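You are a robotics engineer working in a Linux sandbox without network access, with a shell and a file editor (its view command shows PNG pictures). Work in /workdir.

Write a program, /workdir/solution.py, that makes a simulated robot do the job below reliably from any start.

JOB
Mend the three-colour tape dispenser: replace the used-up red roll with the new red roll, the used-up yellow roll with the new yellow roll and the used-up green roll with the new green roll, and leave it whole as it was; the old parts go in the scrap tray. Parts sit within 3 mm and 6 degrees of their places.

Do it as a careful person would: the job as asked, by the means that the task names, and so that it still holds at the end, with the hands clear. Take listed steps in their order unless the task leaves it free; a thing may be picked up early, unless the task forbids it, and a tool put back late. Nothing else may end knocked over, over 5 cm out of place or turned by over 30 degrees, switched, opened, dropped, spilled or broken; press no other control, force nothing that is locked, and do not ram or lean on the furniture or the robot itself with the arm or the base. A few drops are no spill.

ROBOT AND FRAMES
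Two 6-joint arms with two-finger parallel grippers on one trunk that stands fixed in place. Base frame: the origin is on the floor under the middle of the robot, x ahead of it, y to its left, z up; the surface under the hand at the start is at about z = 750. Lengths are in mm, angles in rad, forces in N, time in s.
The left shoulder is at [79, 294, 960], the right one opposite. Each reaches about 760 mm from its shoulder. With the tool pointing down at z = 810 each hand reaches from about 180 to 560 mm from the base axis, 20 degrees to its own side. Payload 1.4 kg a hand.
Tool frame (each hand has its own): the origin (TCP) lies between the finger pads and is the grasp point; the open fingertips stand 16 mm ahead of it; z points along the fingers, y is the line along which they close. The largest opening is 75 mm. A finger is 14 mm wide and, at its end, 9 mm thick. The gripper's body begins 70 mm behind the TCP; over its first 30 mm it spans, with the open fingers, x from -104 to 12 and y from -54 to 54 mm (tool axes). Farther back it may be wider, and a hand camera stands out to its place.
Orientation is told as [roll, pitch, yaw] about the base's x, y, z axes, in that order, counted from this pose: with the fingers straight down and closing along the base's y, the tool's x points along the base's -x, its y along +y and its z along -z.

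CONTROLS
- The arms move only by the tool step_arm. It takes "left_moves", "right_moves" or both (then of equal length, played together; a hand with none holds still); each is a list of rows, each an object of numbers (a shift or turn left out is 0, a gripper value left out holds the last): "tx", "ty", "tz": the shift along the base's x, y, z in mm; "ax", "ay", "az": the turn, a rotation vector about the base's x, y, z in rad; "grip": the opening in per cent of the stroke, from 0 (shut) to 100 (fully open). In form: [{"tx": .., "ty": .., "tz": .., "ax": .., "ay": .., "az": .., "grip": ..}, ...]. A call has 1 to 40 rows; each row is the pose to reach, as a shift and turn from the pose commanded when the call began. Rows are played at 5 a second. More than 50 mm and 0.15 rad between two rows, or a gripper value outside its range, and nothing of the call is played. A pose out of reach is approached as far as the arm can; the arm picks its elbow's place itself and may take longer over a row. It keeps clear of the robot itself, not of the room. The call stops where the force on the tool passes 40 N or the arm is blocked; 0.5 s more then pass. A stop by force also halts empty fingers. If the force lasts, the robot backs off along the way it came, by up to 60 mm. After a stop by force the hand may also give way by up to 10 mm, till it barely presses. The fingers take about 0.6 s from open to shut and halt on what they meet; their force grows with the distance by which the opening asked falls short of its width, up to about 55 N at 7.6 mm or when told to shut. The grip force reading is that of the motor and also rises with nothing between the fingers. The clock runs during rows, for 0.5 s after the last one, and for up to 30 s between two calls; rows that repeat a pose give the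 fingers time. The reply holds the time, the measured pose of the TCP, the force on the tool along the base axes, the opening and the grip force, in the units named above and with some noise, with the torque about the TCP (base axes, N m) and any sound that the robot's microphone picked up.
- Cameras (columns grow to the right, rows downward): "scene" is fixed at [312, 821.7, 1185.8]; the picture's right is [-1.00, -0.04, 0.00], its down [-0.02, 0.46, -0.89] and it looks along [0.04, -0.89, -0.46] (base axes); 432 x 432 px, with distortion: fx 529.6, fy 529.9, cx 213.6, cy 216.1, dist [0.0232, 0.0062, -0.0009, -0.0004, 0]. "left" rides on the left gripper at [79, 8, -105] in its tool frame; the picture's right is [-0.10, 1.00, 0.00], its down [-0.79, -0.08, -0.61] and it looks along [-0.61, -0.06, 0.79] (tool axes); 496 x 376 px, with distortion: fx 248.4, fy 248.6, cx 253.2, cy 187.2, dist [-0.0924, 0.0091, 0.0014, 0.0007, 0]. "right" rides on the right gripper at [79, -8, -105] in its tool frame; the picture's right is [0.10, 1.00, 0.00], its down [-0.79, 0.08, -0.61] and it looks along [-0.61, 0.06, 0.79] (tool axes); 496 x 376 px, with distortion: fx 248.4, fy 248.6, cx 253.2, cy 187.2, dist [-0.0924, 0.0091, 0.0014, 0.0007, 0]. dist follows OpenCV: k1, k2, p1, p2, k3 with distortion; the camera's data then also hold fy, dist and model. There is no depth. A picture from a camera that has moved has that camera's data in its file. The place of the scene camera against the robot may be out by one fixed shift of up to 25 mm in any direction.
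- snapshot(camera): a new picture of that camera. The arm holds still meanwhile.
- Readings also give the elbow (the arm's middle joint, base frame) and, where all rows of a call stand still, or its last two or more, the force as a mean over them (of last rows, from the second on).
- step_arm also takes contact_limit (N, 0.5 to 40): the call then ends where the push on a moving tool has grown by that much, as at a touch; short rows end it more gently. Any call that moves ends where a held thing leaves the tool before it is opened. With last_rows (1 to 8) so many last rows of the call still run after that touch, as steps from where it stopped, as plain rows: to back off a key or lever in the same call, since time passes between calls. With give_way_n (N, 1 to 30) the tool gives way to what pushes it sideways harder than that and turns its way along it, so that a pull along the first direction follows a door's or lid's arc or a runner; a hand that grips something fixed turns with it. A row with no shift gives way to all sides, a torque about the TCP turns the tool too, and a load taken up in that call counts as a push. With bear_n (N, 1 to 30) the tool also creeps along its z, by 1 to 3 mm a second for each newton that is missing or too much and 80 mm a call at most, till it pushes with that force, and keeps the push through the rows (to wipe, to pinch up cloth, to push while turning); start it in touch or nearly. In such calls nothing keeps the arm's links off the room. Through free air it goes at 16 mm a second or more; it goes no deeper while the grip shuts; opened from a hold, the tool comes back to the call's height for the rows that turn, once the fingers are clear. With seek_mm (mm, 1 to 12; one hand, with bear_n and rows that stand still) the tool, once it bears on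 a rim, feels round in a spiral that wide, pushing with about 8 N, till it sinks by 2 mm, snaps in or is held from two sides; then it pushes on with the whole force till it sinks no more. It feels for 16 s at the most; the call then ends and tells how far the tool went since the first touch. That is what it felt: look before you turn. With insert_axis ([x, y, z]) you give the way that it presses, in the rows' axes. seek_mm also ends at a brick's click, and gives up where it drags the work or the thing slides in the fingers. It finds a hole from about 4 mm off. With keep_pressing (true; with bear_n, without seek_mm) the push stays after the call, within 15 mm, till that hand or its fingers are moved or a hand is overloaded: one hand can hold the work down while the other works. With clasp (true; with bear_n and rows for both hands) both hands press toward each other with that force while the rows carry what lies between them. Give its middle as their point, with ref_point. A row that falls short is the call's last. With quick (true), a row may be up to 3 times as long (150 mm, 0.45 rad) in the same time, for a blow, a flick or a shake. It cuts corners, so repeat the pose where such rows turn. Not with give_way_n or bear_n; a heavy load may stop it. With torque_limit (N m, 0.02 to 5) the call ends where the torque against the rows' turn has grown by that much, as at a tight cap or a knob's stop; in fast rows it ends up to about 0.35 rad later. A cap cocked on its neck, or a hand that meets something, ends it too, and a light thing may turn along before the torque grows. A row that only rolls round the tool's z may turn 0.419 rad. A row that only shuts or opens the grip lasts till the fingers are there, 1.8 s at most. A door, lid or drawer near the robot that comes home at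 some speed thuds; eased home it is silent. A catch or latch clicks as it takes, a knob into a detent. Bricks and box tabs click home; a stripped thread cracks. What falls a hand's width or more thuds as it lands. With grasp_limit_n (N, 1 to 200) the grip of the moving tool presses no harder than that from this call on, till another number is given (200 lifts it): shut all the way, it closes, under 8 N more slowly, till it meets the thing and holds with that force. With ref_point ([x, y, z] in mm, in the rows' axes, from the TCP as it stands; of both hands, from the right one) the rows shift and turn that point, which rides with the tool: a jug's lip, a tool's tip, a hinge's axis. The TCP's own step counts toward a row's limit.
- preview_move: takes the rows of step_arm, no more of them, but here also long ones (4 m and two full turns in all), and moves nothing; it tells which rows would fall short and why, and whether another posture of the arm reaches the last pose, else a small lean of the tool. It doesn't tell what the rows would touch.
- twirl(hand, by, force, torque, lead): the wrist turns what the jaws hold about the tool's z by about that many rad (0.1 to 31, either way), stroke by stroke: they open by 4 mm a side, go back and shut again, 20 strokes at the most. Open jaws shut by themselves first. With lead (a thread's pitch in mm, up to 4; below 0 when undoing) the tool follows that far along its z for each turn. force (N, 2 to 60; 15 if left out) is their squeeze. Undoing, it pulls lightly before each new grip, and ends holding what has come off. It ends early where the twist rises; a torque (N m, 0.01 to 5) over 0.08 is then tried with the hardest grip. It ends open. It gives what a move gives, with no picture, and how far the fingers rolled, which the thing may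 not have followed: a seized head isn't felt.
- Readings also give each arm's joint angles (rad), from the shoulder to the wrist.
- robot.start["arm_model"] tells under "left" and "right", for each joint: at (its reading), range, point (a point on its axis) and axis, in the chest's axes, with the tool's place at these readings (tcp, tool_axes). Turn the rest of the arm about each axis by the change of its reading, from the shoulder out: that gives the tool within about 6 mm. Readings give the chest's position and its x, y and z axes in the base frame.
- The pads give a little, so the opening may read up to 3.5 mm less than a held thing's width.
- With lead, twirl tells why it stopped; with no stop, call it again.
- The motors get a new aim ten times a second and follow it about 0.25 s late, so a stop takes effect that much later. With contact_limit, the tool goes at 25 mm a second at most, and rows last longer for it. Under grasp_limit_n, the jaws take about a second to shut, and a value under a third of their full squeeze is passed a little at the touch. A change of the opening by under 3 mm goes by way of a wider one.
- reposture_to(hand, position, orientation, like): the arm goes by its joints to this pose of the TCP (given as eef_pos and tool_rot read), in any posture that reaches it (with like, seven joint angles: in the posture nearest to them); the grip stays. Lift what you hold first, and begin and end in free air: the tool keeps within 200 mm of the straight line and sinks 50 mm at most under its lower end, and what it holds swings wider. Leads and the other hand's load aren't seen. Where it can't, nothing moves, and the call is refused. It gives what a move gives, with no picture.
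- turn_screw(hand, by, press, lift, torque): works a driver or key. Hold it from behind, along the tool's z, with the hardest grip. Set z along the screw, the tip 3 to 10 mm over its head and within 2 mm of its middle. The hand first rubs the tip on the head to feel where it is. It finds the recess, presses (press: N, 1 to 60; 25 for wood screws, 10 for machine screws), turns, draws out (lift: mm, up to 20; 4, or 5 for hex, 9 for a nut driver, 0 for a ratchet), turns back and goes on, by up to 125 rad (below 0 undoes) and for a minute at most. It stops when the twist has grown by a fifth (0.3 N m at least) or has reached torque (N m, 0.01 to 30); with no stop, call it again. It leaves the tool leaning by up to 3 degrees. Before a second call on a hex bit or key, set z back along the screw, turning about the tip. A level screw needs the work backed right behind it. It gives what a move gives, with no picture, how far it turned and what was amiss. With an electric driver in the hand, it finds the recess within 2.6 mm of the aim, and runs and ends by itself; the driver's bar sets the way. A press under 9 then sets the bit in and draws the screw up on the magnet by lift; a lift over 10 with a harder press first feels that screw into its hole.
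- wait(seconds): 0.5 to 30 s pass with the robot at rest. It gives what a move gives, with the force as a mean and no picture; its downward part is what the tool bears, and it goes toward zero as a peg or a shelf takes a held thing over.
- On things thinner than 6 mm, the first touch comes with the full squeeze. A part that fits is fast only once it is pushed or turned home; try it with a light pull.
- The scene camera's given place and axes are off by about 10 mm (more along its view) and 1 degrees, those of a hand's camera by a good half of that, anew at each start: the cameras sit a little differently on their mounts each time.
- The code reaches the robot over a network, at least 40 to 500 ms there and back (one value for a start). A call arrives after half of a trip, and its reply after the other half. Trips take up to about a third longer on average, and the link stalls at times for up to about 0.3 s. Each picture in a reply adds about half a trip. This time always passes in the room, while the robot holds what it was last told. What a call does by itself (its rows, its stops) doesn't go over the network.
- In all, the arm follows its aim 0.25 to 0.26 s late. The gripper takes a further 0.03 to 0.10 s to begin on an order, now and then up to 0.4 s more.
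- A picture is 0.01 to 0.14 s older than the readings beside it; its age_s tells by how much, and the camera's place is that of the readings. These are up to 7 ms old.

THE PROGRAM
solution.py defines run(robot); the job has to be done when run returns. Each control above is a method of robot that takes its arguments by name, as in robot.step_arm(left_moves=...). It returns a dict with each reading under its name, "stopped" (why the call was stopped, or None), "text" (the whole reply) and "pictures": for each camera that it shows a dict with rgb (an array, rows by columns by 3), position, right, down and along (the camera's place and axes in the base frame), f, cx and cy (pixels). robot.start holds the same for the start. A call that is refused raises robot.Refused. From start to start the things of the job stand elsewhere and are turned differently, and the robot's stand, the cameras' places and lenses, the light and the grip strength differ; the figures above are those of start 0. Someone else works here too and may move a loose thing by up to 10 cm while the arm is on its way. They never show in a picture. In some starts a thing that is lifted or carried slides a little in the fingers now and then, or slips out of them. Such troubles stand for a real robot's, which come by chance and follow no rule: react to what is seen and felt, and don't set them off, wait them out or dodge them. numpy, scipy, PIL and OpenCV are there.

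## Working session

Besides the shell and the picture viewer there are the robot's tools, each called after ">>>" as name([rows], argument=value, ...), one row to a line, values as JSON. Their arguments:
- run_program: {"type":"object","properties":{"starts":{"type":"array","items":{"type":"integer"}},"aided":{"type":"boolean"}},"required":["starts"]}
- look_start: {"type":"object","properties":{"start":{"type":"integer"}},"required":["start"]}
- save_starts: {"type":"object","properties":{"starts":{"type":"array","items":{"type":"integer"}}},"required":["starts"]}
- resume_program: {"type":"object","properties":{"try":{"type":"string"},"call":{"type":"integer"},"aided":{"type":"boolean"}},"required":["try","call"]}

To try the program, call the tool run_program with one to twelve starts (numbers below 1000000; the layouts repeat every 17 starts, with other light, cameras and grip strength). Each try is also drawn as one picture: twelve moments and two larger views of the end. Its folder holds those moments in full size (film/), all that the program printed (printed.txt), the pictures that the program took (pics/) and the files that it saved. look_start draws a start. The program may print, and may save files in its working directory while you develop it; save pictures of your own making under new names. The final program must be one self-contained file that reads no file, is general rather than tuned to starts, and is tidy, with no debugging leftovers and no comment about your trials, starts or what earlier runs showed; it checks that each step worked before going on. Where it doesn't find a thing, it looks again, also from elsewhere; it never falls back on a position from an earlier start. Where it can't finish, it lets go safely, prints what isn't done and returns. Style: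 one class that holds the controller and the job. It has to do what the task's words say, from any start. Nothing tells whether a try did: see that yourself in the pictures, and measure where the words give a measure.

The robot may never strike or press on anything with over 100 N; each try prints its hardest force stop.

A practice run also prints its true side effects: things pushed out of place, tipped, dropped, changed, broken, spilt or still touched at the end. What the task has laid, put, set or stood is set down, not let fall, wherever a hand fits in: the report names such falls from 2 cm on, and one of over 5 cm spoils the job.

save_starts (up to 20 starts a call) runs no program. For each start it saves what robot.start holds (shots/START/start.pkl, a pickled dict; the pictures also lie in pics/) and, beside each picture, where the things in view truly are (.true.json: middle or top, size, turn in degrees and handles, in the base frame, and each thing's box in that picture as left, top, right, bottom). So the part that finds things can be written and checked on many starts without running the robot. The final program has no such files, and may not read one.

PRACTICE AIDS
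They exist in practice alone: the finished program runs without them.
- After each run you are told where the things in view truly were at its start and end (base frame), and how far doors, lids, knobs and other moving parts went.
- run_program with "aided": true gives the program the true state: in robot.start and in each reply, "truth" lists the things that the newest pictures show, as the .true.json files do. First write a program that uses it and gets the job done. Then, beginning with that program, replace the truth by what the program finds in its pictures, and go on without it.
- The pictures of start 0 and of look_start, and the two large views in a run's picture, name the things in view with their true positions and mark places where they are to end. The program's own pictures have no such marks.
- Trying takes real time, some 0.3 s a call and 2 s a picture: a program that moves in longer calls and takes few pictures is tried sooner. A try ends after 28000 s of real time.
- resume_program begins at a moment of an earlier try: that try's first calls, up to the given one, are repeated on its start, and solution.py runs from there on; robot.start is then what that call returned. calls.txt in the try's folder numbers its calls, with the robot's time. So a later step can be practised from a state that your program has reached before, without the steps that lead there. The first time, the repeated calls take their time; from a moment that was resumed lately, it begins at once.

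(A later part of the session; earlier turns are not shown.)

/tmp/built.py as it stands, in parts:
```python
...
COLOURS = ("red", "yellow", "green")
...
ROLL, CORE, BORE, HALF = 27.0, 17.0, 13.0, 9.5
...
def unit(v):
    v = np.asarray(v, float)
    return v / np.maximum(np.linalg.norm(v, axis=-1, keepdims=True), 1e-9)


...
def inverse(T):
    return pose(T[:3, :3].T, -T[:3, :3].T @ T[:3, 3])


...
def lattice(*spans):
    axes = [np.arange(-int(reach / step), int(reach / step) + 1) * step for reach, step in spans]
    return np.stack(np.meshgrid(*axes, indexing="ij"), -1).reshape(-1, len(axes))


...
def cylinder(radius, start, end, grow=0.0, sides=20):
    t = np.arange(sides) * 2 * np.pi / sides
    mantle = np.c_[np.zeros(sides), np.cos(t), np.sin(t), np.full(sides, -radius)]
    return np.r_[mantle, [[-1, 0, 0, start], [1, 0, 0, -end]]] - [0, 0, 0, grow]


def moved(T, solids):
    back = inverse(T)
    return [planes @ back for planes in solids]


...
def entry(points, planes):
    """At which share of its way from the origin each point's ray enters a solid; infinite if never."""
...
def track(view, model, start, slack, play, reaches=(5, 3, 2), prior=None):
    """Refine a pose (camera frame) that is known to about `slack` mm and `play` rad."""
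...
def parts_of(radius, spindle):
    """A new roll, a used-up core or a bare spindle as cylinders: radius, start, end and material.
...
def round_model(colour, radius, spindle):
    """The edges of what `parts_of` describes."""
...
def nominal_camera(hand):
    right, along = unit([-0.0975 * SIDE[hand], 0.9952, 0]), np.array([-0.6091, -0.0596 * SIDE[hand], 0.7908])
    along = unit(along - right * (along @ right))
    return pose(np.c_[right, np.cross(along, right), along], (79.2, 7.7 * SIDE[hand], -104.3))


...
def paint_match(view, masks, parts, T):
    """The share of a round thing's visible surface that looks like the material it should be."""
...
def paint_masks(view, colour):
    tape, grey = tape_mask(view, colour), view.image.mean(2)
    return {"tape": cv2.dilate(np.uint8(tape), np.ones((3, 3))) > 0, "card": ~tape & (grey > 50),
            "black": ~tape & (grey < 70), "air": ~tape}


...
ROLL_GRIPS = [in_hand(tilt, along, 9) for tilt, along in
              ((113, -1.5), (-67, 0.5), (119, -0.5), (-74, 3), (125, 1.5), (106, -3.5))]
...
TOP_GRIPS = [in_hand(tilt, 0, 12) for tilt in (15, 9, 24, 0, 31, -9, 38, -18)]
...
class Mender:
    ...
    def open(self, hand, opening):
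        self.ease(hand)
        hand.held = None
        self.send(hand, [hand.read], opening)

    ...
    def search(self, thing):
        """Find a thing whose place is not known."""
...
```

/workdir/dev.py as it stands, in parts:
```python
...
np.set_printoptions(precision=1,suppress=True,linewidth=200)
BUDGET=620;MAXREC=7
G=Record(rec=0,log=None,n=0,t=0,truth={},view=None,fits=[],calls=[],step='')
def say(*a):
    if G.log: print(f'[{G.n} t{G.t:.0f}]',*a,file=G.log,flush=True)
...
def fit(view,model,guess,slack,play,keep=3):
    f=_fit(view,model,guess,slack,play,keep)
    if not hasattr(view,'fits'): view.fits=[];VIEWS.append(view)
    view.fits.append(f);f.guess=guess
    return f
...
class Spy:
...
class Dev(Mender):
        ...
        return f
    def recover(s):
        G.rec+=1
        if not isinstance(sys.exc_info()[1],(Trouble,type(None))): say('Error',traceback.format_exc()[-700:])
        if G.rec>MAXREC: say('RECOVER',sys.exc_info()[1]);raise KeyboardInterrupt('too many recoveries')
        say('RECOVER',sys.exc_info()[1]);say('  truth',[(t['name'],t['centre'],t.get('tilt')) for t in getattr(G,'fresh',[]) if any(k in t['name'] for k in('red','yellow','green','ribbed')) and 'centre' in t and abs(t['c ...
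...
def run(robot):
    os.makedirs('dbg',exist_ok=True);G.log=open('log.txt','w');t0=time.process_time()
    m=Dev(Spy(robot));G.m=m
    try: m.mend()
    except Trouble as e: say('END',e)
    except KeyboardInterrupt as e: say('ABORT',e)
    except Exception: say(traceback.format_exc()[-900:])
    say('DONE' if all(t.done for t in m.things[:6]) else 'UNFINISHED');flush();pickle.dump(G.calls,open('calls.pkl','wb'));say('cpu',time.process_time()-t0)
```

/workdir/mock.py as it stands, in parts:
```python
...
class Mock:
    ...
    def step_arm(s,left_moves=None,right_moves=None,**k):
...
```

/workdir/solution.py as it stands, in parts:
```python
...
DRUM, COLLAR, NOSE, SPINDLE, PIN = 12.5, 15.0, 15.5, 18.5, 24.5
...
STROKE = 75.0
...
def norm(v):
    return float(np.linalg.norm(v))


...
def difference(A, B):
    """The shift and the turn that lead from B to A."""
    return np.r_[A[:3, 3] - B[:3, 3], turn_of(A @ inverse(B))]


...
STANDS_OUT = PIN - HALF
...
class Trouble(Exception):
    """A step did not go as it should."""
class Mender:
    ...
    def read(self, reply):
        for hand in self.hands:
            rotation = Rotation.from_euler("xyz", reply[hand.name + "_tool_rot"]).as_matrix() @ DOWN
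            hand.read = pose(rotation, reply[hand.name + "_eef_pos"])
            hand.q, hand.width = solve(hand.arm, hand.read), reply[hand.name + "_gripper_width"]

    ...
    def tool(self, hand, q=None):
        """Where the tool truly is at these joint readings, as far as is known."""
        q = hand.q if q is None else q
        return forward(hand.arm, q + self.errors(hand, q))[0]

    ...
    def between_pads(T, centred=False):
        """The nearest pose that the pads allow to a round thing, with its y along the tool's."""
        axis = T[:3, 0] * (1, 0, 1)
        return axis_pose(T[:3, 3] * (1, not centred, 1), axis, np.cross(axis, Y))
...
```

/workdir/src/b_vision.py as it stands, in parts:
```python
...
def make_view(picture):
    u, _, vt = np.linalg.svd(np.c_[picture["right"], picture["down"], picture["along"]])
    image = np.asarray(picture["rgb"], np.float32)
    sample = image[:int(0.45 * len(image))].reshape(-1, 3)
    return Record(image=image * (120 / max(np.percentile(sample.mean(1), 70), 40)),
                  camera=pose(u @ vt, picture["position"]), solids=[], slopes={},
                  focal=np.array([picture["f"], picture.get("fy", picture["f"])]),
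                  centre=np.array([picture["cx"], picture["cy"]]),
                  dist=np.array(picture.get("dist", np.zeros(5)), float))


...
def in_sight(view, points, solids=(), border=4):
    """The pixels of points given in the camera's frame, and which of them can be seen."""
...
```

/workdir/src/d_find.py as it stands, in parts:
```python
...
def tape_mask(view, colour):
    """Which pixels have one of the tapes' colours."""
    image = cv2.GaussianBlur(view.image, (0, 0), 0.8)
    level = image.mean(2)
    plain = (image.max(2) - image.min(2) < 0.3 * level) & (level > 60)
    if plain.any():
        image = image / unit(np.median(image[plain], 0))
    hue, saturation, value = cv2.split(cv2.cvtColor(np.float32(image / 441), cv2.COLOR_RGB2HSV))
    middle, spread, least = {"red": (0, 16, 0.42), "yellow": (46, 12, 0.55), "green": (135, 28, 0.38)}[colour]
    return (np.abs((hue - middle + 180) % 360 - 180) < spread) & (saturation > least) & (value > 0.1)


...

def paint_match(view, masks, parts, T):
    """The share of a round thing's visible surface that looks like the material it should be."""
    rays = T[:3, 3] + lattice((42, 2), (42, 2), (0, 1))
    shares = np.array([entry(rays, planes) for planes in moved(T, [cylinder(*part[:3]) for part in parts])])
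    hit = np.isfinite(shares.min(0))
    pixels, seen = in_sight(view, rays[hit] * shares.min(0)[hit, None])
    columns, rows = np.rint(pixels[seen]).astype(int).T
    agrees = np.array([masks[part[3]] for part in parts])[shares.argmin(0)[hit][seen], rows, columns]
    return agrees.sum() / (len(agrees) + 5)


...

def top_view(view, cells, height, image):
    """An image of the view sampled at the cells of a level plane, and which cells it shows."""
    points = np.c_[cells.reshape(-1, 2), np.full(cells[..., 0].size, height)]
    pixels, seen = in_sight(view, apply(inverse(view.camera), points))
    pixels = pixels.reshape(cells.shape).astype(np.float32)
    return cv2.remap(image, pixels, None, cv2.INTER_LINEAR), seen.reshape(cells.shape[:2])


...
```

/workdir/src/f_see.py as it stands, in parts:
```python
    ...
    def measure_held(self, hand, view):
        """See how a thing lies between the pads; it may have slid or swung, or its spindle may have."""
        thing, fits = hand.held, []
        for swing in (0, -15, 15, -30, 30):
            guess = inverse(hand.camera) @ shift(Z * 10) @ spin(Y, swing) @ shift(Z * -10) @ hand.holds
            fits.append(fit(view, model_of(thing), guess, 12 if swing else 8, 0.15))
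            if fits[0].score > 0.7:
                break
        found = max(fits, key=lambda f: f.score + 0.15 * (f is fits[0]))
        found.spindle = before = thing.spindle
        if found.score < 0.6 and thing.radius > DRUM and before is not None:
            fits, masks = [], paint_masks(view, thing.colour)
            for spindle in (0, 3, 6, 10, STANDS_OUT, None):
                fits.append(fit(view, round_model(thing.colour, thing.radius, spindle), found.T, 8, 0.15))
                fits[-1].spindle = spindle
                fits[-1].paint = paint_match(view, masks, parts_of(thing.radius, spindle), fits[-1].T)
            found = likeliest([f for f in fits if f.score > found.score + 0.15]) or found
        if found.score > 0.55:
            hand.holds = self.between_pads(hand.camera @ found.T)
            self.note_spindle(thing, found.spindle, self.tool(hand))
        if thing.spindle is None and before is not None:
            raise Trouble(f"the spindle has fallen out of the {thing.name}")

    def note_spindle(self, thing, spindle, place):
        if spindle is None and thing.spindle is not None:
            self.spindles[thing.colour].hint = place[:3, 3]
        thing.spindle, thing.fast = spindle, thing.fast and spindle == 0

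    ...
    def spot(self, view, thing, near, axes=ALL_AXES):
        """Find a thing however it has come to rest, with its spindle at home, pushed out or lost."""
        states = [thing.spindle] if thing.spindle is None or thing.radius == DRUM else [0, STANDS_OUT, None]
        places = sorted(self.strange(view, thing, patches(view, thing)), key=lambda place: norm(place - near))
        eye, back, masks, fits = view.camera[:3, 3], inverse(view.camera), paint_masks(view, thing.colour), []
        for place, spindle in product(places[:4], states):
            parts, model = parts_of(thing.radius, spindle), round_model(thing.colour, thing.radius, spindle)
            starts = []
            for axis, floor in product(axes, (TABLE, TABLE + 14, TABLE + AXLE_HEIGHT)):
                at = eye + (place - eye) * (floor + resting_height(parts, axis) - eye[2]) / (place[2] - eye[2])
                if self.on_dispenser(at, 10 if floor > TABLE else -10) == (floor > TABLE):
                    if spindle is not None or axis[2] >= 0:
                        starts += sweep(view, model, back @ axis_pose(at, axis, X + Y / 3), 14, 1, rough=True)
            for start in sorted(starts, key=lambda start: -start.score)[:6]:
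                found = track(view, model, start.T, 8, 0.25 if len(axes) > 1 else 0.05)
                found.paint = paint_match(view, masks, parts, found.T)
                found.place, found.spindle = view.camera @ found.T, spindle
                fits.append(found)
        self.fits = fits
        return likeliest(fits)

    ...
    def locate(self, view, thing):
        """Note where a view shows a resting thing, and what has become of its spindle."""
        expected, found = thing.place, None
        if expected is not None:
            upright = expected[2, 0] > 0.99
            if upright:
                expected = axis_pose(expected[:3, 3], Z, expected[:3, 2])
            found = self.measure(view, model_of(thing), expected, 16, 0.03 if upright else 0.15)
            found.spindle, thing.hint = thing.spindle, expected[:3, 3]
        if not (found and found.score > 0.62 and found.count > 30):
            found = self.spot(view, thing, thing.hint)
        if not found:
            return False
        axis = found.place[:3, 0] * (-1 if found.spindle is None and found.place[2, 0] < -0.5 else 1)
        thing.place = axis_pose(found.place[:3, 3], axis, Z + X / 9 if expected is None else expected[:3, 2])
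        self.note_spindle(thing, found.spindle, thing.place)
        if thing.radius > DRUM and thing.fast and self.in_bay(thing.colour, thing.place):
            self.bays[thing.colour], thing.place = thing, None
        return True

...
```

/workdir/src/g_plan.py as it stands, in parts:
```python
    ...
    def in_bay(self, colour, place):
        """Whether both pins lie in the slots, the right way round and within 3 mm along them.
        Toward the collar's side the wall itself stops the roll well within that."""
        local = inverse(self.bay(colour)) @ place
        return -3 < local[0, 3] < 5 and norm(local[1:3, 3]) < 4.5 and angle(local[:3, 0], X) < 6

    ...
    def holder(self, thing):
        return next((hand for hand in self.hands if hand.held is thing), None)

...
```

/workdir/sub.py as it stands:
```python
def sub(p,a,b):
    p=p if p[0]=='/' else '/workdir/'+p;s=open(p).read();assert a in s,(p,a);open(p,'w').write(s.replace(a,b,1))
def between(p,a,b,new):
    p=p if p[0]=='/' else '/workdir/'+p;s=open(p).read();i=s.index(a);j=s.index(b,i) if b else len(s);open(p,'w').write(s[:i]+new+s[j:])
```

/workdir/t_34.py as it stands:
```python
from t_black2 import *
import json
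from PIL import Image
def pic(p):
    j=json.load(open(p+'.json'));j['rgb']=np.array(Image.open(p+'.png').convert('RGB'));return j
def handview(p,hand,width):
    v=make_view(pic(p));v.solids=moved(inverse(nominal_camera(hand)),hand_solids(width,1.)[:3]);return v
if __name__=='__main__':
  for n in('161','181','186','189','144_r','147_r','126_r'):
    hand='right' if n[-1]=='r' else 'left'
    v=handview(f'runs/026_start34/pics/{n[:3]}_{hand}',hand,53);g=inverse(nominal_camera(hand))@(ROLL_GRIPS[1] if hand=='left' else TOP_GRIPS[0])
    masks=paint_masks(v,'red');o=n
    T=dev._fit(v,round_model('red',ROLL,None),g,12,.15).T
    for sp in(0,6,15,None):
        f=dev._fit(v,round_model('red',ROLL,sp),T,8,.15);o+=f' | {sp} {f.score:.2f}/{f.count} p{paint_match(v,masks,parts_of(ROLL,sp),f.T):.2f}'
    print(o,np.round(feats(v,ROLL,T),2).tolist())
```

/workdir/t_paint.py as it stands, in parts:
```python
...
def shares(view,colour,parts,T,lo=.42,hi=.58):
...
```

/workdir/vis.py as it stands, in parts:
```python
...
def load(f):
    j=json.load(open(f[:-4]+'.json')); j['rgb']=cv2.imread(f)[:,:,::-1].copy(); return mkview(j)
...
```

View /workdir/v/m.jpg

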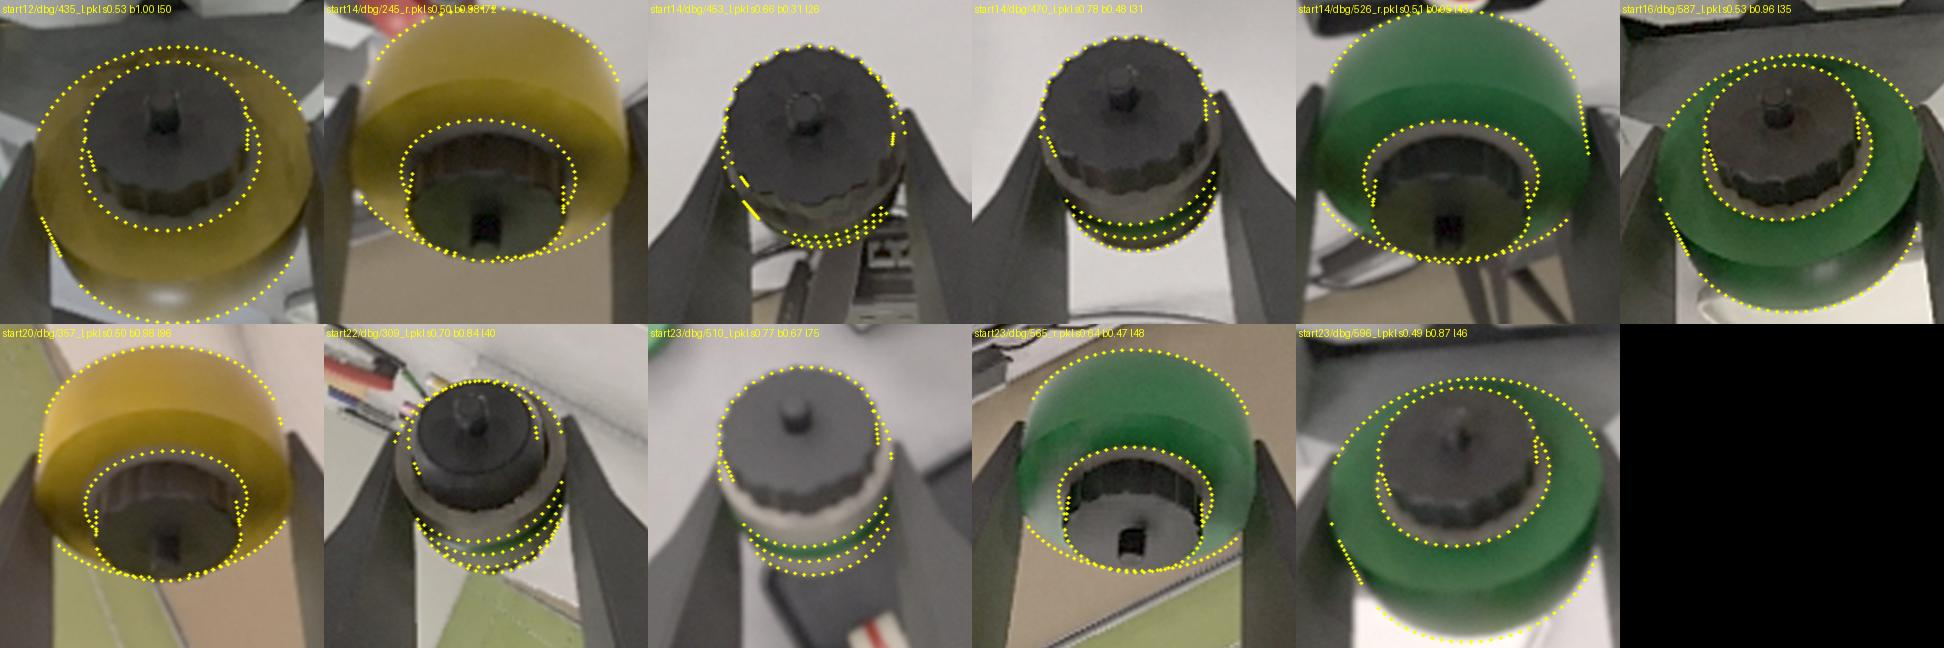

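```bash
cd /workdir; cat > t_paint3.py <<'EOF'
from t_paint import *
import pickle
rows=[]
def both(v,colour,radius,T,states=(0,6,15,None)):
    o={}
    for s in states:
        f=track(v,round_model(colour,radius,s),T,3,.1)
        x,level=shares(v,colour,parts_of(radius,s),f.T)
        o[s]=(f.score,f.count,x,level,paint_match(v,paint_masks(v,colour),parts_of(radius,s),f.T))
    return o
for d in sorted(glob.glob('runs/02[345]_start*')):
    for l in open(d+'/log.txt'):
        m=re.search(r'^\[(\d+).* held (new|used-up) (\w+) roll (\d\.\d\d).* sp (\S+)',l)
        if not m: continue
        f=glob.glob(f'{d}/dbg/{int(m.group(1)):03d}_*.pkl')
        if not f: continue
        v=load(f[0]);radius=ROLL if m.group(2)=='new' else CORE;T=v.d['fits'][0][0];v.solids=v.solids[:9]
        sp=None if m.group(5)=='None' else float(m.group(5))
        a=v.d['holds'][:3,0];kind=m.group(2)[0]+(' top' if abs(a[2])>.68 else ' 113' if a[0]<0 else ' -67')
        rows.append((f[0][9:],kind,sp,both(v,m.group(3),radius,T)))
for n in('161','181','186','189','144_r','147_r','126_r'):
    hand='right' if n[-1]=='r' else 'left'
    v=handview(f'runs/026_start34/pics/{n[:3]}_{hand}',hand,53);g=inverse(nominal_camera(hand))@(ROLL_GRIPS[1] if hand=='left' else TOP_GRIPS[0])
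    T=dev._fit(v,round_model('red',ROLL,0),g,12,.15).T
    rows.append((n,'n -67' if hand=='left' else 'n top',None if hand=='left' else 0 if n=='126_r' else 'perch',both(v,'red',ROLL,T)))
pickle.dump(rows,open('/tmp/rows.pkl','wb'))
EOF
python3 t_paint3.py; cat > t_paint4.py <<'EOF'
import pickle,numpy as np,collections
rows=pickle.load(open('/tmp/rows.pkl','rb'))
def P(x): return sum(s*n for s,n in x.values())/(sum(n for s,n in x.values())+5)
for name,mer in(('edge',lambda o:o[0]),('newpaint',lambda o:P(o[2])),('oldpaint',lambda o:o[4]),('e*p2',lambda o:o[0]*P(o[2])**2),('e*old2',lambda o:o[0]*o[4]**2)):
    print(name);res=collections.defaultdict(list)
    for f,kind,sp,o in rows:
        if sp=='perch': print('   perch',{s:round(mer(o[s]),2) for s in o});continue
        res[kind,sp is None].append((mer(o[0])-mer(o[None]),mer(o[0 if sp is not None else None]),f))
    for k,r in sorted(res.items()):
        a=np.array([x[:2] for x in r]);print('  ',k,len(r),'present-absent',np.percentile(a[:,0],[0,3,50,97,100]).round(2).tolist(),'true',np.percentile(a[:,1],[0,3,50]).round(2).tolist())
EOF
python3 t_paint4.py
```

```text
edge
   perch {0: np.float64(0.55), 6: np.float64(0.61), 15: np.float64(0.59), None: np.float64(0.48)}
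   perch {0: np.float64(0.49), 6: np.float64(0.53), 15: np.float64(0.46), None: np.float64(0.46)}
   ('n -67', False) 178 present-absent [0.09, 0.12, 0.25, 0.32, 0.35] true [0.48, 0.56, 0.78]
   ('n -67', True) 4 present-absent [-0.1, -0.1, -0.07, -0.01, -0.01] true [0.67, 0.67, 0.71]
   ('n 113', False) 36 present-absent [0.04, 0.05, 0.14, 0.18, 0.19] true [0.65, 0.69, 0.9]
   ('n top', False) 49 present-absent [0.04, 0.07, 0.16, 0.28, 0.31] true [0.52, 0.52, 0.68]
   ('n top', True) 42 present-absent [-0.23, -0.22, -0.06, 0.13, 0.14] true [0.59, 0.61, 0.84]
   ('u -67', False) 37 present-absent [0.28, 0.3, 0.39, 0.45, 0.45] true [0.67, 0.76, 0.86]
   ('u -67', True) 34 present-absent [-0.21, -0.21, -0.11, -0.02, 0.03] true [0.57, 0.6, 0.72]
   ('u 113', False) 14 present-absent [-0.05, -0.04, 0.06, 0.17, 0.19] true [0.6, 0.62, 0.73]
   ('u 113', True) 13 present-absent [-0.04, -0.04, 0.02, 0.06, 0.06] true [0.56, 0.57, 0.64]
   ('u top', True) 2 present-absent [-0.2, -0.2, -0.16, -0.13, -0.13] true [0.82, 0.82, 0.82]
newpaint
   perch {0: np.float64(0.93), 6: np.float64(0.91), 15: np.float64(0.86), None: np.float64(0.66)}
   perch {0: np.float64(0.82), 6: np.float64(0.79), 15: np.float64(0.75), None: np.float64(0.55)}
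   ('n -67', False) 178 present-absent [0.1, 0.15, 0.29, 0.32, 0.33] true [0.79, 0.86, 0.92]
   ('n -67', True) 4 present-absent [-0.36, -0.36, -0.33, -0.32, -0.32] true [0.92, 0.92, 0.93]
   ('n 113', False) 36 present-absent [0.12, 0.18, 0.22, 0.24, 0.24] true [0.9, 0.9, 0.92]
   ('n top', False) 49 present-absent [0.04, 0.24, 0.28, 0.32, 0.32] true [0.7, 0.77, 0.92]
   ('n top', True) 42 present-absent [-0.29, -0.27, -0.06, 0.05, 0.07] true [0.76, 0.83, 0.89]
   ('u -67', False) 37 present-absent [-0.51, -0.2, 0.25, 0.56, 0.59] true [0.39, 0.52, 0.91]
   ('u -67', True) 34 present-absent [-0.67, -0.65, -0.46, -0.1, 0.03] true [0.67, 0.68, 0.82]
   ('u 113', False) 14 present-absent [0.33, 0.33, 0.42, 0.46, 0.46] true [0.74, 0.75, 0.84]
   ('u 113', True) 13 present-absent [-0.54, -0.54, -0.45, -0.23, -0.21] true [0.74, 0.75, 0.87]
   ('u top', True) 2 present-absent [0.06, 0.07, 0.18, 0.3, 0.31] true [0.62, 0.62, 0.64]
oldpaint
   perch {0: np.float64(0.92), 6: np.float64(0.88), 15: np.float64(0.84), None: np.float64(0.77)}
   perch {0: np.float64(0.82), 6: np.float64(0.78), 15: np.float64(0.75), None: np.float64(0.69)}
   ('n -67', False) 178 present-absent [-0.21, 0.07, 0.11, 0.14, 0.15] true [0.71, 0.83, 0.89]
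   ('n -67', True) 4 present-absent [-0.28, -0.28, -0.26, -0.23, -0.23] true [0.92, 0.92, 0.93]
   ('n 113', False) 36 present-absent [0.0, 0.01, 0.02, 0.03, 0.03] true [0.82, 0.82, 0.84]
   ('n top', False) 49 present-absent [0.09, 0.11, 0.13, 0.16, 0.16] true [0.74, 0.79, 0.91]
   ('n top', True) 42 present-absent [-0.22, -0.21, -0.08, -0.01, 0.06] true [0.71, 0.84, 0.95]
   ('u -67', False) 37 present-absent [0.1, 0.11, 0.19, 0.24, 0.26] true [0.71, 0.71, 0.89]
   ('u -67', True) 34 present-absent [-0.67, -0.52, -0.37, -0.07, -0.03] true [0.74, 0.76, 0.89]
   ('u 113', False) 14 present-absent [0.01, 0.02, 0.04, 0.05, 0.06] true [0.55, 0.55, 0.71]
   ('u 113', True) 13 present-absent [-0.42, -0.42, -0.31, -0.18, -0.17] true [0.76, 0.76, 0.81]
   ('u top', True) 2 present-absent [-0.16, -0.15, -0.03, 0.08, 0.09] true [0.87, 0.87, 0.88]
e*p2
   perch {0: np.float64(0.48), 6: np.float64(0.5), 15: np.float64(0.44), None: np.float64(0.21)}
   perch {0: np.float64(0.33), 6: np.float64(0.32), 15: np.float64(0.26), None: np.float64(0.14)}
   ('n -67', False) 178 present-absent [0.14, 0.23, 0.43, 0.54, 0.56] true [0.33, 0.4, 0.65]
   ('n -67', True) 4 present-absent [-0.44, -0.44, -0.39, -0.34, -0.33] true [0.57, 0.57, 0.61]
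   ('n 113', False) 36 present-absent [0.25, 0.28, 0.38, 0.45, 0.46] true [0.55, 0.58, 0.76]
   ('n top', False) 49 present-absent [0.06, 0.21, 0.36, 0.48, 0.49] true [0.3, 0.34, 0.58]
   ('n top', True) 42 present-absent [-0.46, -0.43, -0.13, 0.07, 0.09] true [0.35, 0.46, 0.65]
   ('u -67', False) 37 present-absent [-0.21, 0.03, 0.47, 0.72, 0.72] true [0.1, 0.22, 0.72]
   ('u -67', True) 34 present-absent [-0.58, -0.58, -0.41, -0.1, -0.01] true [0.27, 0.29, 0.5]
   ('u 113', False) 14 present-absent [0.26, 0.26, 0.41, 0.5, 0.51] true [0.37, 0.38, 0.52]
   ('u 113', True) 13 present-absent [-0.47, -0.46, -0.4, -0.19, -0.18] true [0.37, 0.38, 0.5]
   ('u top', True) 2 present-absent [0.0, 0.01, 0.11, 0.22, 0.23] true [0.32, 0.32, 0.34]
e*old2
   perch {0: np.float64(0.47), 6: np.float64(0.47), 15: np.float64(0.42), None: np.float64(0.29)}
   perch {0: np.float64(0.33), 6: np.float64(0.32), 15: np.float64(0.26), None: np.float64(0.22)}
   ('n -67', False) 178 present-absent [-0.14, 0.17, 0.29, 0.37, 0.39] true [0.3, 0.38, 0.62]
   ('n -67', True) 4 present-absent [-0.38, -0.38, -0.32, -0.26, -0.26] true [0.57, 0.57, 0.61]
   ('n 113', False) 36 present-absent [0.06, 0.07, 0.12, 0.17, 0.18] true [0.55, 0.56, 0.64]
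   ('n top', False) 49 present-absent [0.14, 0.15, 0.25, 0.37, 0.37] true [0.29, 0.37, 0.58]
   ('n top', True) 42 present-absent [-0.44, -0.4, -0.19, 0.04, 0.05] true [0.3, 0.44, 0.74]
   ('u -67', False) 37 present-absent [0.3, 0.31, 0.43, 0.48, 0.51] true [0.39, 0.42, 0.68]
   ('u -67', True) 34 present-absent [-0.62, -0.59, -0.42, -0.14, -0.13] true [0.33, 0.34, 0.56]
   ('u 113', False) 14 present-absent [0.02, 0.02, 0.06, 0.13, 0.14] true [0.2, 0.21, 0.39]
   ('u 113', True) 13 present-absent [-0.41, -0.38, -0.28, -0.15, -0.15] true [0.33, 0.33, 0.45]
   ('u top', True) 2 present-absent [-0.27, -0.27, -0.16, -0.06, -0.05] true [0.63, 0.63, 0.64]
```

```bash
cd /workdir; python3 - <<'EOF'
import pickle,glob
d=pickle.load(open('runs/025_start23/dbg/565_r.pkl','rb'))
for t in d['truth']:
    if 'spindle' in t['name'] or 'green' in t['name']: print(t)
EOF
grep -h -B3 -A12 "left the" runs/02[2-5]_start*/log.txt | grep -E "left the|truth|spot|== |holds" | cut -c1-220 | head -60
```

```text
{'name': 'ribbed spindle', 'centre': [329.0, -2.0, 795.0], 'size': [30.0, 30.0, 49.0], 'yaw': -164.0, 'tilt': 90, 'foot_top_z': [778.0, 812.0]}
{'name': 'ribbed spindle', 'centre': [344.0, -54.0, 795.0], 'size': [30.0, 30.0, 49.0], 'yaw': -164.0, 'tilt': 90, 'foot_top_z': [777.0, 813.0]}
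{'name': 'ribbed spindle', 'centre': [404.0, 25.0, 902.0], 'size': [30.0, 30.0, 49.0], 'yaw': -102.0, 'tilt': 134, 'foot_top_z': [870.0, 934.0]}
{'name': 'green roll', 'centre': [405.0, 26.0, 902.0], 'size': [54.0, 54.0, 19.0], 'yaw': -60.0, 'tilt': 46, 'foot_top_z': [876.0, 928.0]}
{'name': 'used-up green roll', 'centre': [371.0, 201.0, 771.0], 'size': [34.0, 34.0, 19.0], 'yaw': 55.0, 'tilt': 90, 'foot_top_z': [750.0, 792.0]}
{'name': 'tape spindle', 'centre': [522.0, -113.0, 787.0], 'size': [26.0, 24.0, 30.0], 'yaw': 90.0, 'tilt': 90, 'foot_top_z': [774.0, 800.0]}
[346 t571] !! step_arm stopped in row 6 (right hand): the held thing left the tool; the commanded pose is now the measured one ['stopped in row 6 (right hand): the held thing left the tool; the commanded pose is now the 
[346 t571] RECOVER the right arm stopped: stopped in row 6 (right hand): the held thing left the tool; the commanded pose is now the measured one
[85 t154] !! step_arm stopped in row 6 (right hand): the held thing left the tool; the commanded pose is now the measured one ['stopped in row 6 (right hand): the held thing left the tool; the commanded pose is now the m
[85 t154] RECOVER the right arm stopped: stopped in row 6 (right hand): the held thing left the tool; the commanded pose is now the measured one
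[85 t154]   truth [('ribbed spindle', [566.0, -44.0, 774.0], 175), ('red roll', [566.0, -45.0, 759.0], 0), ('yellow roll', [265.0, -298.0, 759.0], 0), ('green roll', [370.0, -93.0, 759.0], 0), ('used-up red roll', [519.0
[90 t160]   holds [(None, 59.1), (None, 40.5)]
[90 t160] == seat red
[90 t160] == search new red roll
[92 t162]   spot v92 new red roll FOUND [565.2 -44.3 760.2] ax[ -2  -1 100] sp 15.0 0.73/123 paint 0.89
[92 t162] == pick right new red roll
[331 t539] !! step_arm stopped in row 1 (right hand): the held thing left the tool; the commanded pose is now the measured one ['stopped in row 1 (right hand): the held thing left the tool; the commanded pose is now the 
[331 t539] RECOVER the right arm stopped: stopped in row 1 (right hand): the held thing left the tool; the commanded pose is now the measured one
[331 t539]   truth [('ribbed spindle', [410.0, -329.0, 764.0], 96), ('red roll', [308.0, -262.0, 759.0], 0), ('used-up red roll', [351.0, 364.0, 771.0], 90), ('used-up yellow roll', [307.0, 400.0, 771.0], 90), ('used-up 
[336 t545]   holds [(None, 58.4), (None, 12.0)]
[336 t545] == thread red
[336 t545] == pick right spindle of the red roll
[338 t548]   spot v338 spindle of the red roll FOUND [ 390.3 -335.7  765.2] ax[100   6   5] sp 15.0 0.92/69 paint 0.95
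[113 t231] !! step_arm stopped in row 6 (right hand): the held thing left the tool; the commanded pose is now the measured one ['stopped in row 6 (right hand): the held thing left the tool; the commanded pose is now the 
[113 t231] RECOVER the right arm stopped: stopped in row 6 (right hand): the held thing left the tool; the commanded pose is now the measured one
[113 t231]   truth [('ribbed spindle', [512.0, -98.0, 774.0], 179), ('red roll', [512.0, -99.0, 759.0], 0), ('yellow roll', [625.0, -92.0, 759.0], 0), ('green roll', [409.0, -80.0, 759.0], 0), ('used-up red roll', [488.0
[118 t238]   holds [(None, 59.3), (None, 12.3)]
[118 t238] == seat red
[118 t238] == search new red roll
[120 t239]   spot v120 new red roll FOUND [ 506.5 -109.7  758.3] ax[ -4   2 100] sp 15.0 0.81/125 paint 0.94
[120 t239] == pick right new red roll
[268 t476] !! step_arm stopped in row 6 (left hand): the held thing left the tool; the commanded pose is now the measured one ['stopped in row 6 (left hand): the held thing left the tool; the commanded pose is now the me
[268 t476] RECOVER the left arm stopped: stopped in row 6 (left hand): the held thing left the tool; the commanded pose is now the measured one
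[268 t476]   truth [('yellow roll', [406.0, -114.0, 759.0], 0), ('green roll', [624.0, -100.0, 759.0], 0), ('used-up red roll', [506.0, 326.0, 771.0], 90)]
[272 t481]   holds [(None, 12.1), (None, 70.7)]
[272 t481] == seat red
[272 t481] == search new red roll
[274 t484]   spot v274 new red roll FOUND [461.4 146.3 791.5] ax[-12  99   2] sp 0 0.77/85 paint 0.92
[274 t484] == pick left new red roll
```

```bash
cd /workdir; python3 - <<'EOF'
from sub import *
between('src/d_find.py','def paint_match(','def top_view(','''def paint_match(view, colour, parts, T):
    """The share of a round thing's visible surface that looks like the material it should be."""
    rays = T[:3, 3] + lattice((42, 2), (42, 2), (0, 1))
    shares = np.array([entry(rays, planes) for planes in moved(T, [cylinder(*part[:3]) for part in parts])])
    hit = np.isfinite(shares.min(0))
    pixels, seen = in_sight(view, rays[hit] * shares.min(0)[hit, None])
    at = tuple(np.rint(pixels[seen]).astype(int).T[::-1])
    material = np.array([part[3] for part in parts])[shares.argmin(0)[hit][seen]]
    tape, grey = tape_mask(view, colour), view.image[at].mean(1)
    ring = view.image[at][(material == "tape") | (material == "card")]
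    level = np.percentile(ring.max(1), 70) if len(ring) > 10 else 120
    shade = np.select([material == "black", material == "card"],
                      [grey < max(0.58 * level, 45), grey > min(0.42 * level, 50)], True)
    agrees = np.where(material == "tape", cv2.dilate(np.uint8(tape), np.ones((3, 3)))[at] > 0, shade & ~tape[at])
    return agrees.sum() / (len(agrees) + 5)


def likeliest(fits):
    """The fit of a round thing whose edges and colours agree best with the picture, if they do at all."""
    return max((f for f in fits if f.score > 0.6 and f.count > 35 and f.paint > 0.8),
               key=lambda f: f.score * f.count * f.paint ** 4, default=None)


''')
sub('src/d_find.py','''    image = cv2.GaussianBlur(view.image, (0, 0), 0.8)
    level = image.mean(2)
    plain = (image.max(2) - image.min(2) < 0.3 * level) & (level > 60)
    if plain.any():
        image = image / unit(np.median(image[plain], 0))
    hue, saturation, value = cv2.split(cv2.cvtColor(np.float32(image / 441), cv2.COLOR_RGB2HSV))
    middle, spread, least = {"red": (0, 16, 0.42), "yellow": (46, 12, 0.55), "green": (135, 28, 0.38)}[colour]
    return (np.abs((hue - middle + 180) % 360 - 180) < spread) & (saturation > least) & (value > 0.1)
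''','''    if not view.tapes:
        image = cv2.GaussianBlur(view.image, (0, 0), 0.8)
        level = image.mean(2)
        plain = (image.max(2) - image.min(2) < 0.3 * level) & (level > 60)
        if plain.any():
            image = image / unit(np.median(image[plain], 0))
        hue, saturation, value = cv2.split(cv2.cvtColor(np.float32(image / 441), cv2.COLOR_RGB2HSV))
        for name, middle, spread, least in zip(COLOURS, (0, 46, 135), (16, 12, 28), (0.42, 0.55, 0.38)):
            view.tapes[name] = (abs((hue - middle + 180) % 360 - 180) < spread) & (saturation > least) & (value > 0.1)
    return view.tapes[colour]
''')
sub('src/b_vision.py','solids=[], slopes={},','solids=[], slopes={}, tapes={},')
sub('t_paint3.py','paint_match(v,paint_masks(v,colour),parts_of(radius,s),f.T)','paint_match(v,colour,parts_of(radius,s),f.T)')
sub('t_paint4.py',"(('edge',lambda o:o[0]),('newpaint',lambda o:P(o[2])),('oldpaint',lambda o:o[4]),('e*p2',lambda o:o[0]*P(o[2])**2),('e*old2',lambda o:o[0]*o[4]**2))","(('paint',lambda o:o[4]),('e*p2',lambda o:o[0]*o[4]**2))")
sub('t_paint4.py',"round(mer(o[s]),2)","round(float(mer(o[s])),2)")
EOF
python3 t_paint3.py; python3 t_paint4.py
```

```text
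paint
   perch {0: 0.93, 6: 0.91, 15: 0.86, None: 0.8}
   perch {0: 0.82, 6: 0.79, 15: 0.75, None: 0.71}
   ('n -67', False) 178 present-absent [-0.01, 0.04, 0.1, 0.12, 0.13] true [0.8, 0.86, 0.92]
   ('n -67', True) 4 present-absent [-0.36, -0.36, -0.34, -0.32, -0.32] true [0.92, 0.92, 0.93]
   ('n 113', False) 36 present-absent [-0.01, -0.0, 0.01, 0.02, 0.02] true [0.9, 0.9, 0.93]
   ('n top', False) 49 present-absent [0.09, 0.1, 0.12, 0.14, 0.14] true [0.77, 0.8, 0.92]
   ('n top', True) 42 present-absent [-0.27, -0.22, -0.12, -0.06, -0.03] true [0.77, 0.87, 0.97]
   ('u -67', False) 37 present-absent [-0.13, -0.05, 0.03, 0.14, 0.14] true [0.8, 0.85, 0.92]
   ('u -67', True) 34 present-absent [-0.67, -0.64, -0.51, -0.26, -0.17] true [0.8, 0.82, 0.9]
   ('u 113', False) 14 present-absent [-0.02, -0.02, -0.0, 0.03, 0.03] true [0.78, 0.78, 0.86]
   ('u 113', True) 13 present-absent [-0.54, -0.54, -0.47, -0.35, -0.34] true [0.84, 0.84, 0.9]
   ('u top', True) 2 present-absent [-0.2, -0.19, -0.09, 0.01, 0.01] true [0.91, 0.91, 0.92]
e*p2
   perch {0: 0.48, 6: 0.5, 15: 0.44, None: 0.31}
   perch {0: 0.33, 6: 0.32, 15: 0.26, None: 0.23}
   ('n -67', False) 178 present-absent [0.07, 0.15, 0.28, 0.38, 0.41] true [0.34, 0.41, 0.66]
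   ('n -67', True) 4 present-absent [-0.44, -0.44, -0.39, -0.34, -0.33] true [0.57, 0.57, 0.61]
   ('n 113', False) 36 present-absent [0.05, 0.07, 0.12, 0.18, 0.18] true [0.55, 0.59, 0.76]
   ('n top', False) 49 present-absent [0.13, 0.13, 0.25, 0.36, 0.37] true [0.31, 0.37, 0.59]
   ('n top', True) 42 present-absent [-0.47, -0.42, -0.24, -0.03, -0.01] true [0.35, 0.47, 0.76]
   ('u -67', False) 37 present-absent [0.12, 0.21, 0.35, 0.49, 0.5] true [0.48, 0.56, 0.73]
   ('u -67', True) 34 present-absent [-0.62, -0.61, -0.5, -0.29, -0.23] true [0.38, 0.38, 0.6]
   ('u 113', False) 14 present-absent [-0.06, -0.05, 0.05, 0.12, 0.13] true [0.43, 0.43, 0.54]
   ('u 113', True) 13 present-absent [-0.47, -0.46, -0.4, -0.28, -0.27] true [0.39, 0.4, 0.53]
   ('u top', True) 2 present-absent [-0.33, -0.32, -0.24, -0.16, -0.15] true [0.68, 0.68, 0.69]
```

```bash
cd /workdir; python3 - <<'EOF'
from sub import *
between('src/f_see.py','        found = max(fits, key=lambda f: f.score + 0.15','    def note_spindle','''        found = self.with_spindle(view, thing, max(fits, key=lambda f: f.score + 0.15 * (f is fits[0])))
        if found.score > 0.55:
            hand.holds = self.between_pads(hand.camera @ found.T)
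            self.note_spindle(thing, found.spindle, self.tool(hand))
        if thing.spindle is None and before is not None:
            raise Trouble(f"the spindle has fallen out of the {thing.name}")

    def spindle_states(self, thing, between=()):
        """How the spindle may lie in a thing: at home, pushed out, or not at all."""
        spindle, core = self.spindles[thing.colour], self.cores[thing.colour]
        lost = thing.radius == ROLL and core.spindle is None and spindle.place is None and not self.holder(spindle)
        if thing.radius == DRUM or thing.spindle is None and not lost:
            return [thing.spindle]
        return [0, *between, STANDS_OUT, None]

    def with_spindle(self, view, thing, found):
        """The fit of a thing with its spindle as the view shows it; a change has to show clearly."""
        fits = []
        for spindle in self.spindle_states(thing, (3, 6, 10)):
            model = round_model(thing.colour, thing.radius, spindle)
            other = found if spindle == thing.spindle else fit(view, model, found.T, 8, 0.15)
            other.place, other.spindle = view.camera @ other.T, spindle
            other.paint = paint_match(view, thing.colour, parts_of(thing.radius, spindle), other.T)
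            fits.append(other)
        return max(fits, key=lambda f: f.score * f.paint ** 2 + 0.12 * (f is found))

''')
sub('src/f_see.py','thing, fits = hand.held, []','thing, before, fits = hand.held, hand.held.spindle, []')
sub('src/f_see.py','''        states = [thing.spindle] if thing.spindle is None or thing.radius == DRUM else [0, STANDS_OUT, None]
''','')
sub('src/f_see.py','''eye, back, masks, fits = view.camera[:3, 3], inverse(view.camera), paint_masks(view, thing.colour), []
        for place, spindle in product(places[:4], states):''','''eye, back, fits = view.camera[:3, 3], inverse(view.camera), []
        for place, spindle in product(places[:4], self.spindle_states(thing)):''')
sub('src/f_see.py','paint_match(view, masks, parts, found.T)','paint_match(view, thing.colour, parts, found.T)')
sub('src/f_see.py','''            found.spindle, thing.hint = thing.spindle, expected[:3, 3]
''','''            found, thing.hint = self.with_spindle(view, thing, found), expected[:3, 3]
''')
sub('src/g_plan.py','norm(local[1:3, 3]) < 4.5','norm(local[1:3, 3]) < 3.2')
sub('dev.py','''    def recover(s):''','''    def with_spindle(s,view,thing,found):
        f=super().with_spindle(view,thing,found)
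        if f is not found or f.paint<.8: say(f'  state v{view.n} {thing.name} {thing.spindle}->{f.spindle} {f.score:.2f}/{f.count} paint {f.paint:.2f} (was {found.score:.2f} {found.paint:.2f})')
        return f
    def send(s,hand,path,opening=None,**o):
        t=hand.held
        if DROPS and t and opening is None and len(path)>3 and t.colour not in G.dropped:
            kind=('spindle' if t.radius==DRUM else ('core' if t.spindle is None else 'old') if t.radius==CORE else None if t.spindle is None else 'fast' if t.fast else 'loose')
            who=[sys._getframe(k).f_code.co_name for k in(1,2,3)]
            lift=who[1:]==['withdraw','pick'];carry=who[0]=='travel'
            if kind==G.want[t.colour] and(carry and G.rng.random()<.8 or lift and G.rng.random()<.25):
                G.dropped.add(t.colour);k=len(path)-1 if lift else int(G.rng.integers(1,min(len(path),18)))
                rows=[dict(zip(("tx","ty","tz","ax","ay","az"),difference(T,hand.read).tolist())) for T in path[:k+2]]
                rows[k]['grip']=float(min(100,100*(hand.width+8)/STROKE));rows.append({**rows[-1],'grip':0.})
                r=s.robot.step_arm(**{hand.name+'_moves':rows});s.read(r);hand.lead=np.zeros(6)
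                say('DROP',t.name,kind,'lift' if lift else f'row {k}/{len(path)}',s.tool(hand)[:3,3]);raise Trouble('forced drop')
        return super().send(hand,path,opening,**o)
    def recover(s):''')
sub('dev.py','BUDGET=620;MAXREC=7','''BUDGET=620;MAXREC=7;DROPS=None
if os.path.exists('/workdir/drops.py'): exec(open('/workdir/drops.py').read())''')
sub('dev.py','''    m=Dev(Spy(robot));G.m=m
''','''    m=Dev(Spy(robot));G.m=m
    if DROPS:
        G.rng=np.random.default_rng(int(np.asarray(robot.start['pictures']['scene']['rgb'],int).sum())+SALT);G.dropped=set()
        G.want={c:G.rng.choice(list(DROPS),p=np.array(list(DROPS.values()))/sum(DROPS.values())) for c in COLOURS};say('want',G.want)
''')
sub('S',"if 'RECOVER' in l or","if 'DROP' in l or ' state ' in l or 'RECOVER' in l or")
EOF
cat > drops.py <<'EOF'
DROPS=dict(loose=5,fast=1.5,old=1.5,spindle=1.2,core=.8);SALT=0;BUDGET=900;MAXREC=14
EOF
cp /tmp/sol_dev.py solution.py; cat solution.py; python3 -c "import dev"; sed -n 1,5p t_insp.py
```

```text
import sys; sys.path.insert(0,'/workdir')
from dev import run
import glob,re,pickle,sys
from lk import *
import dev
cases=[]
for d in sorted(glob.glob('runs/02[345]_start*')):
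```

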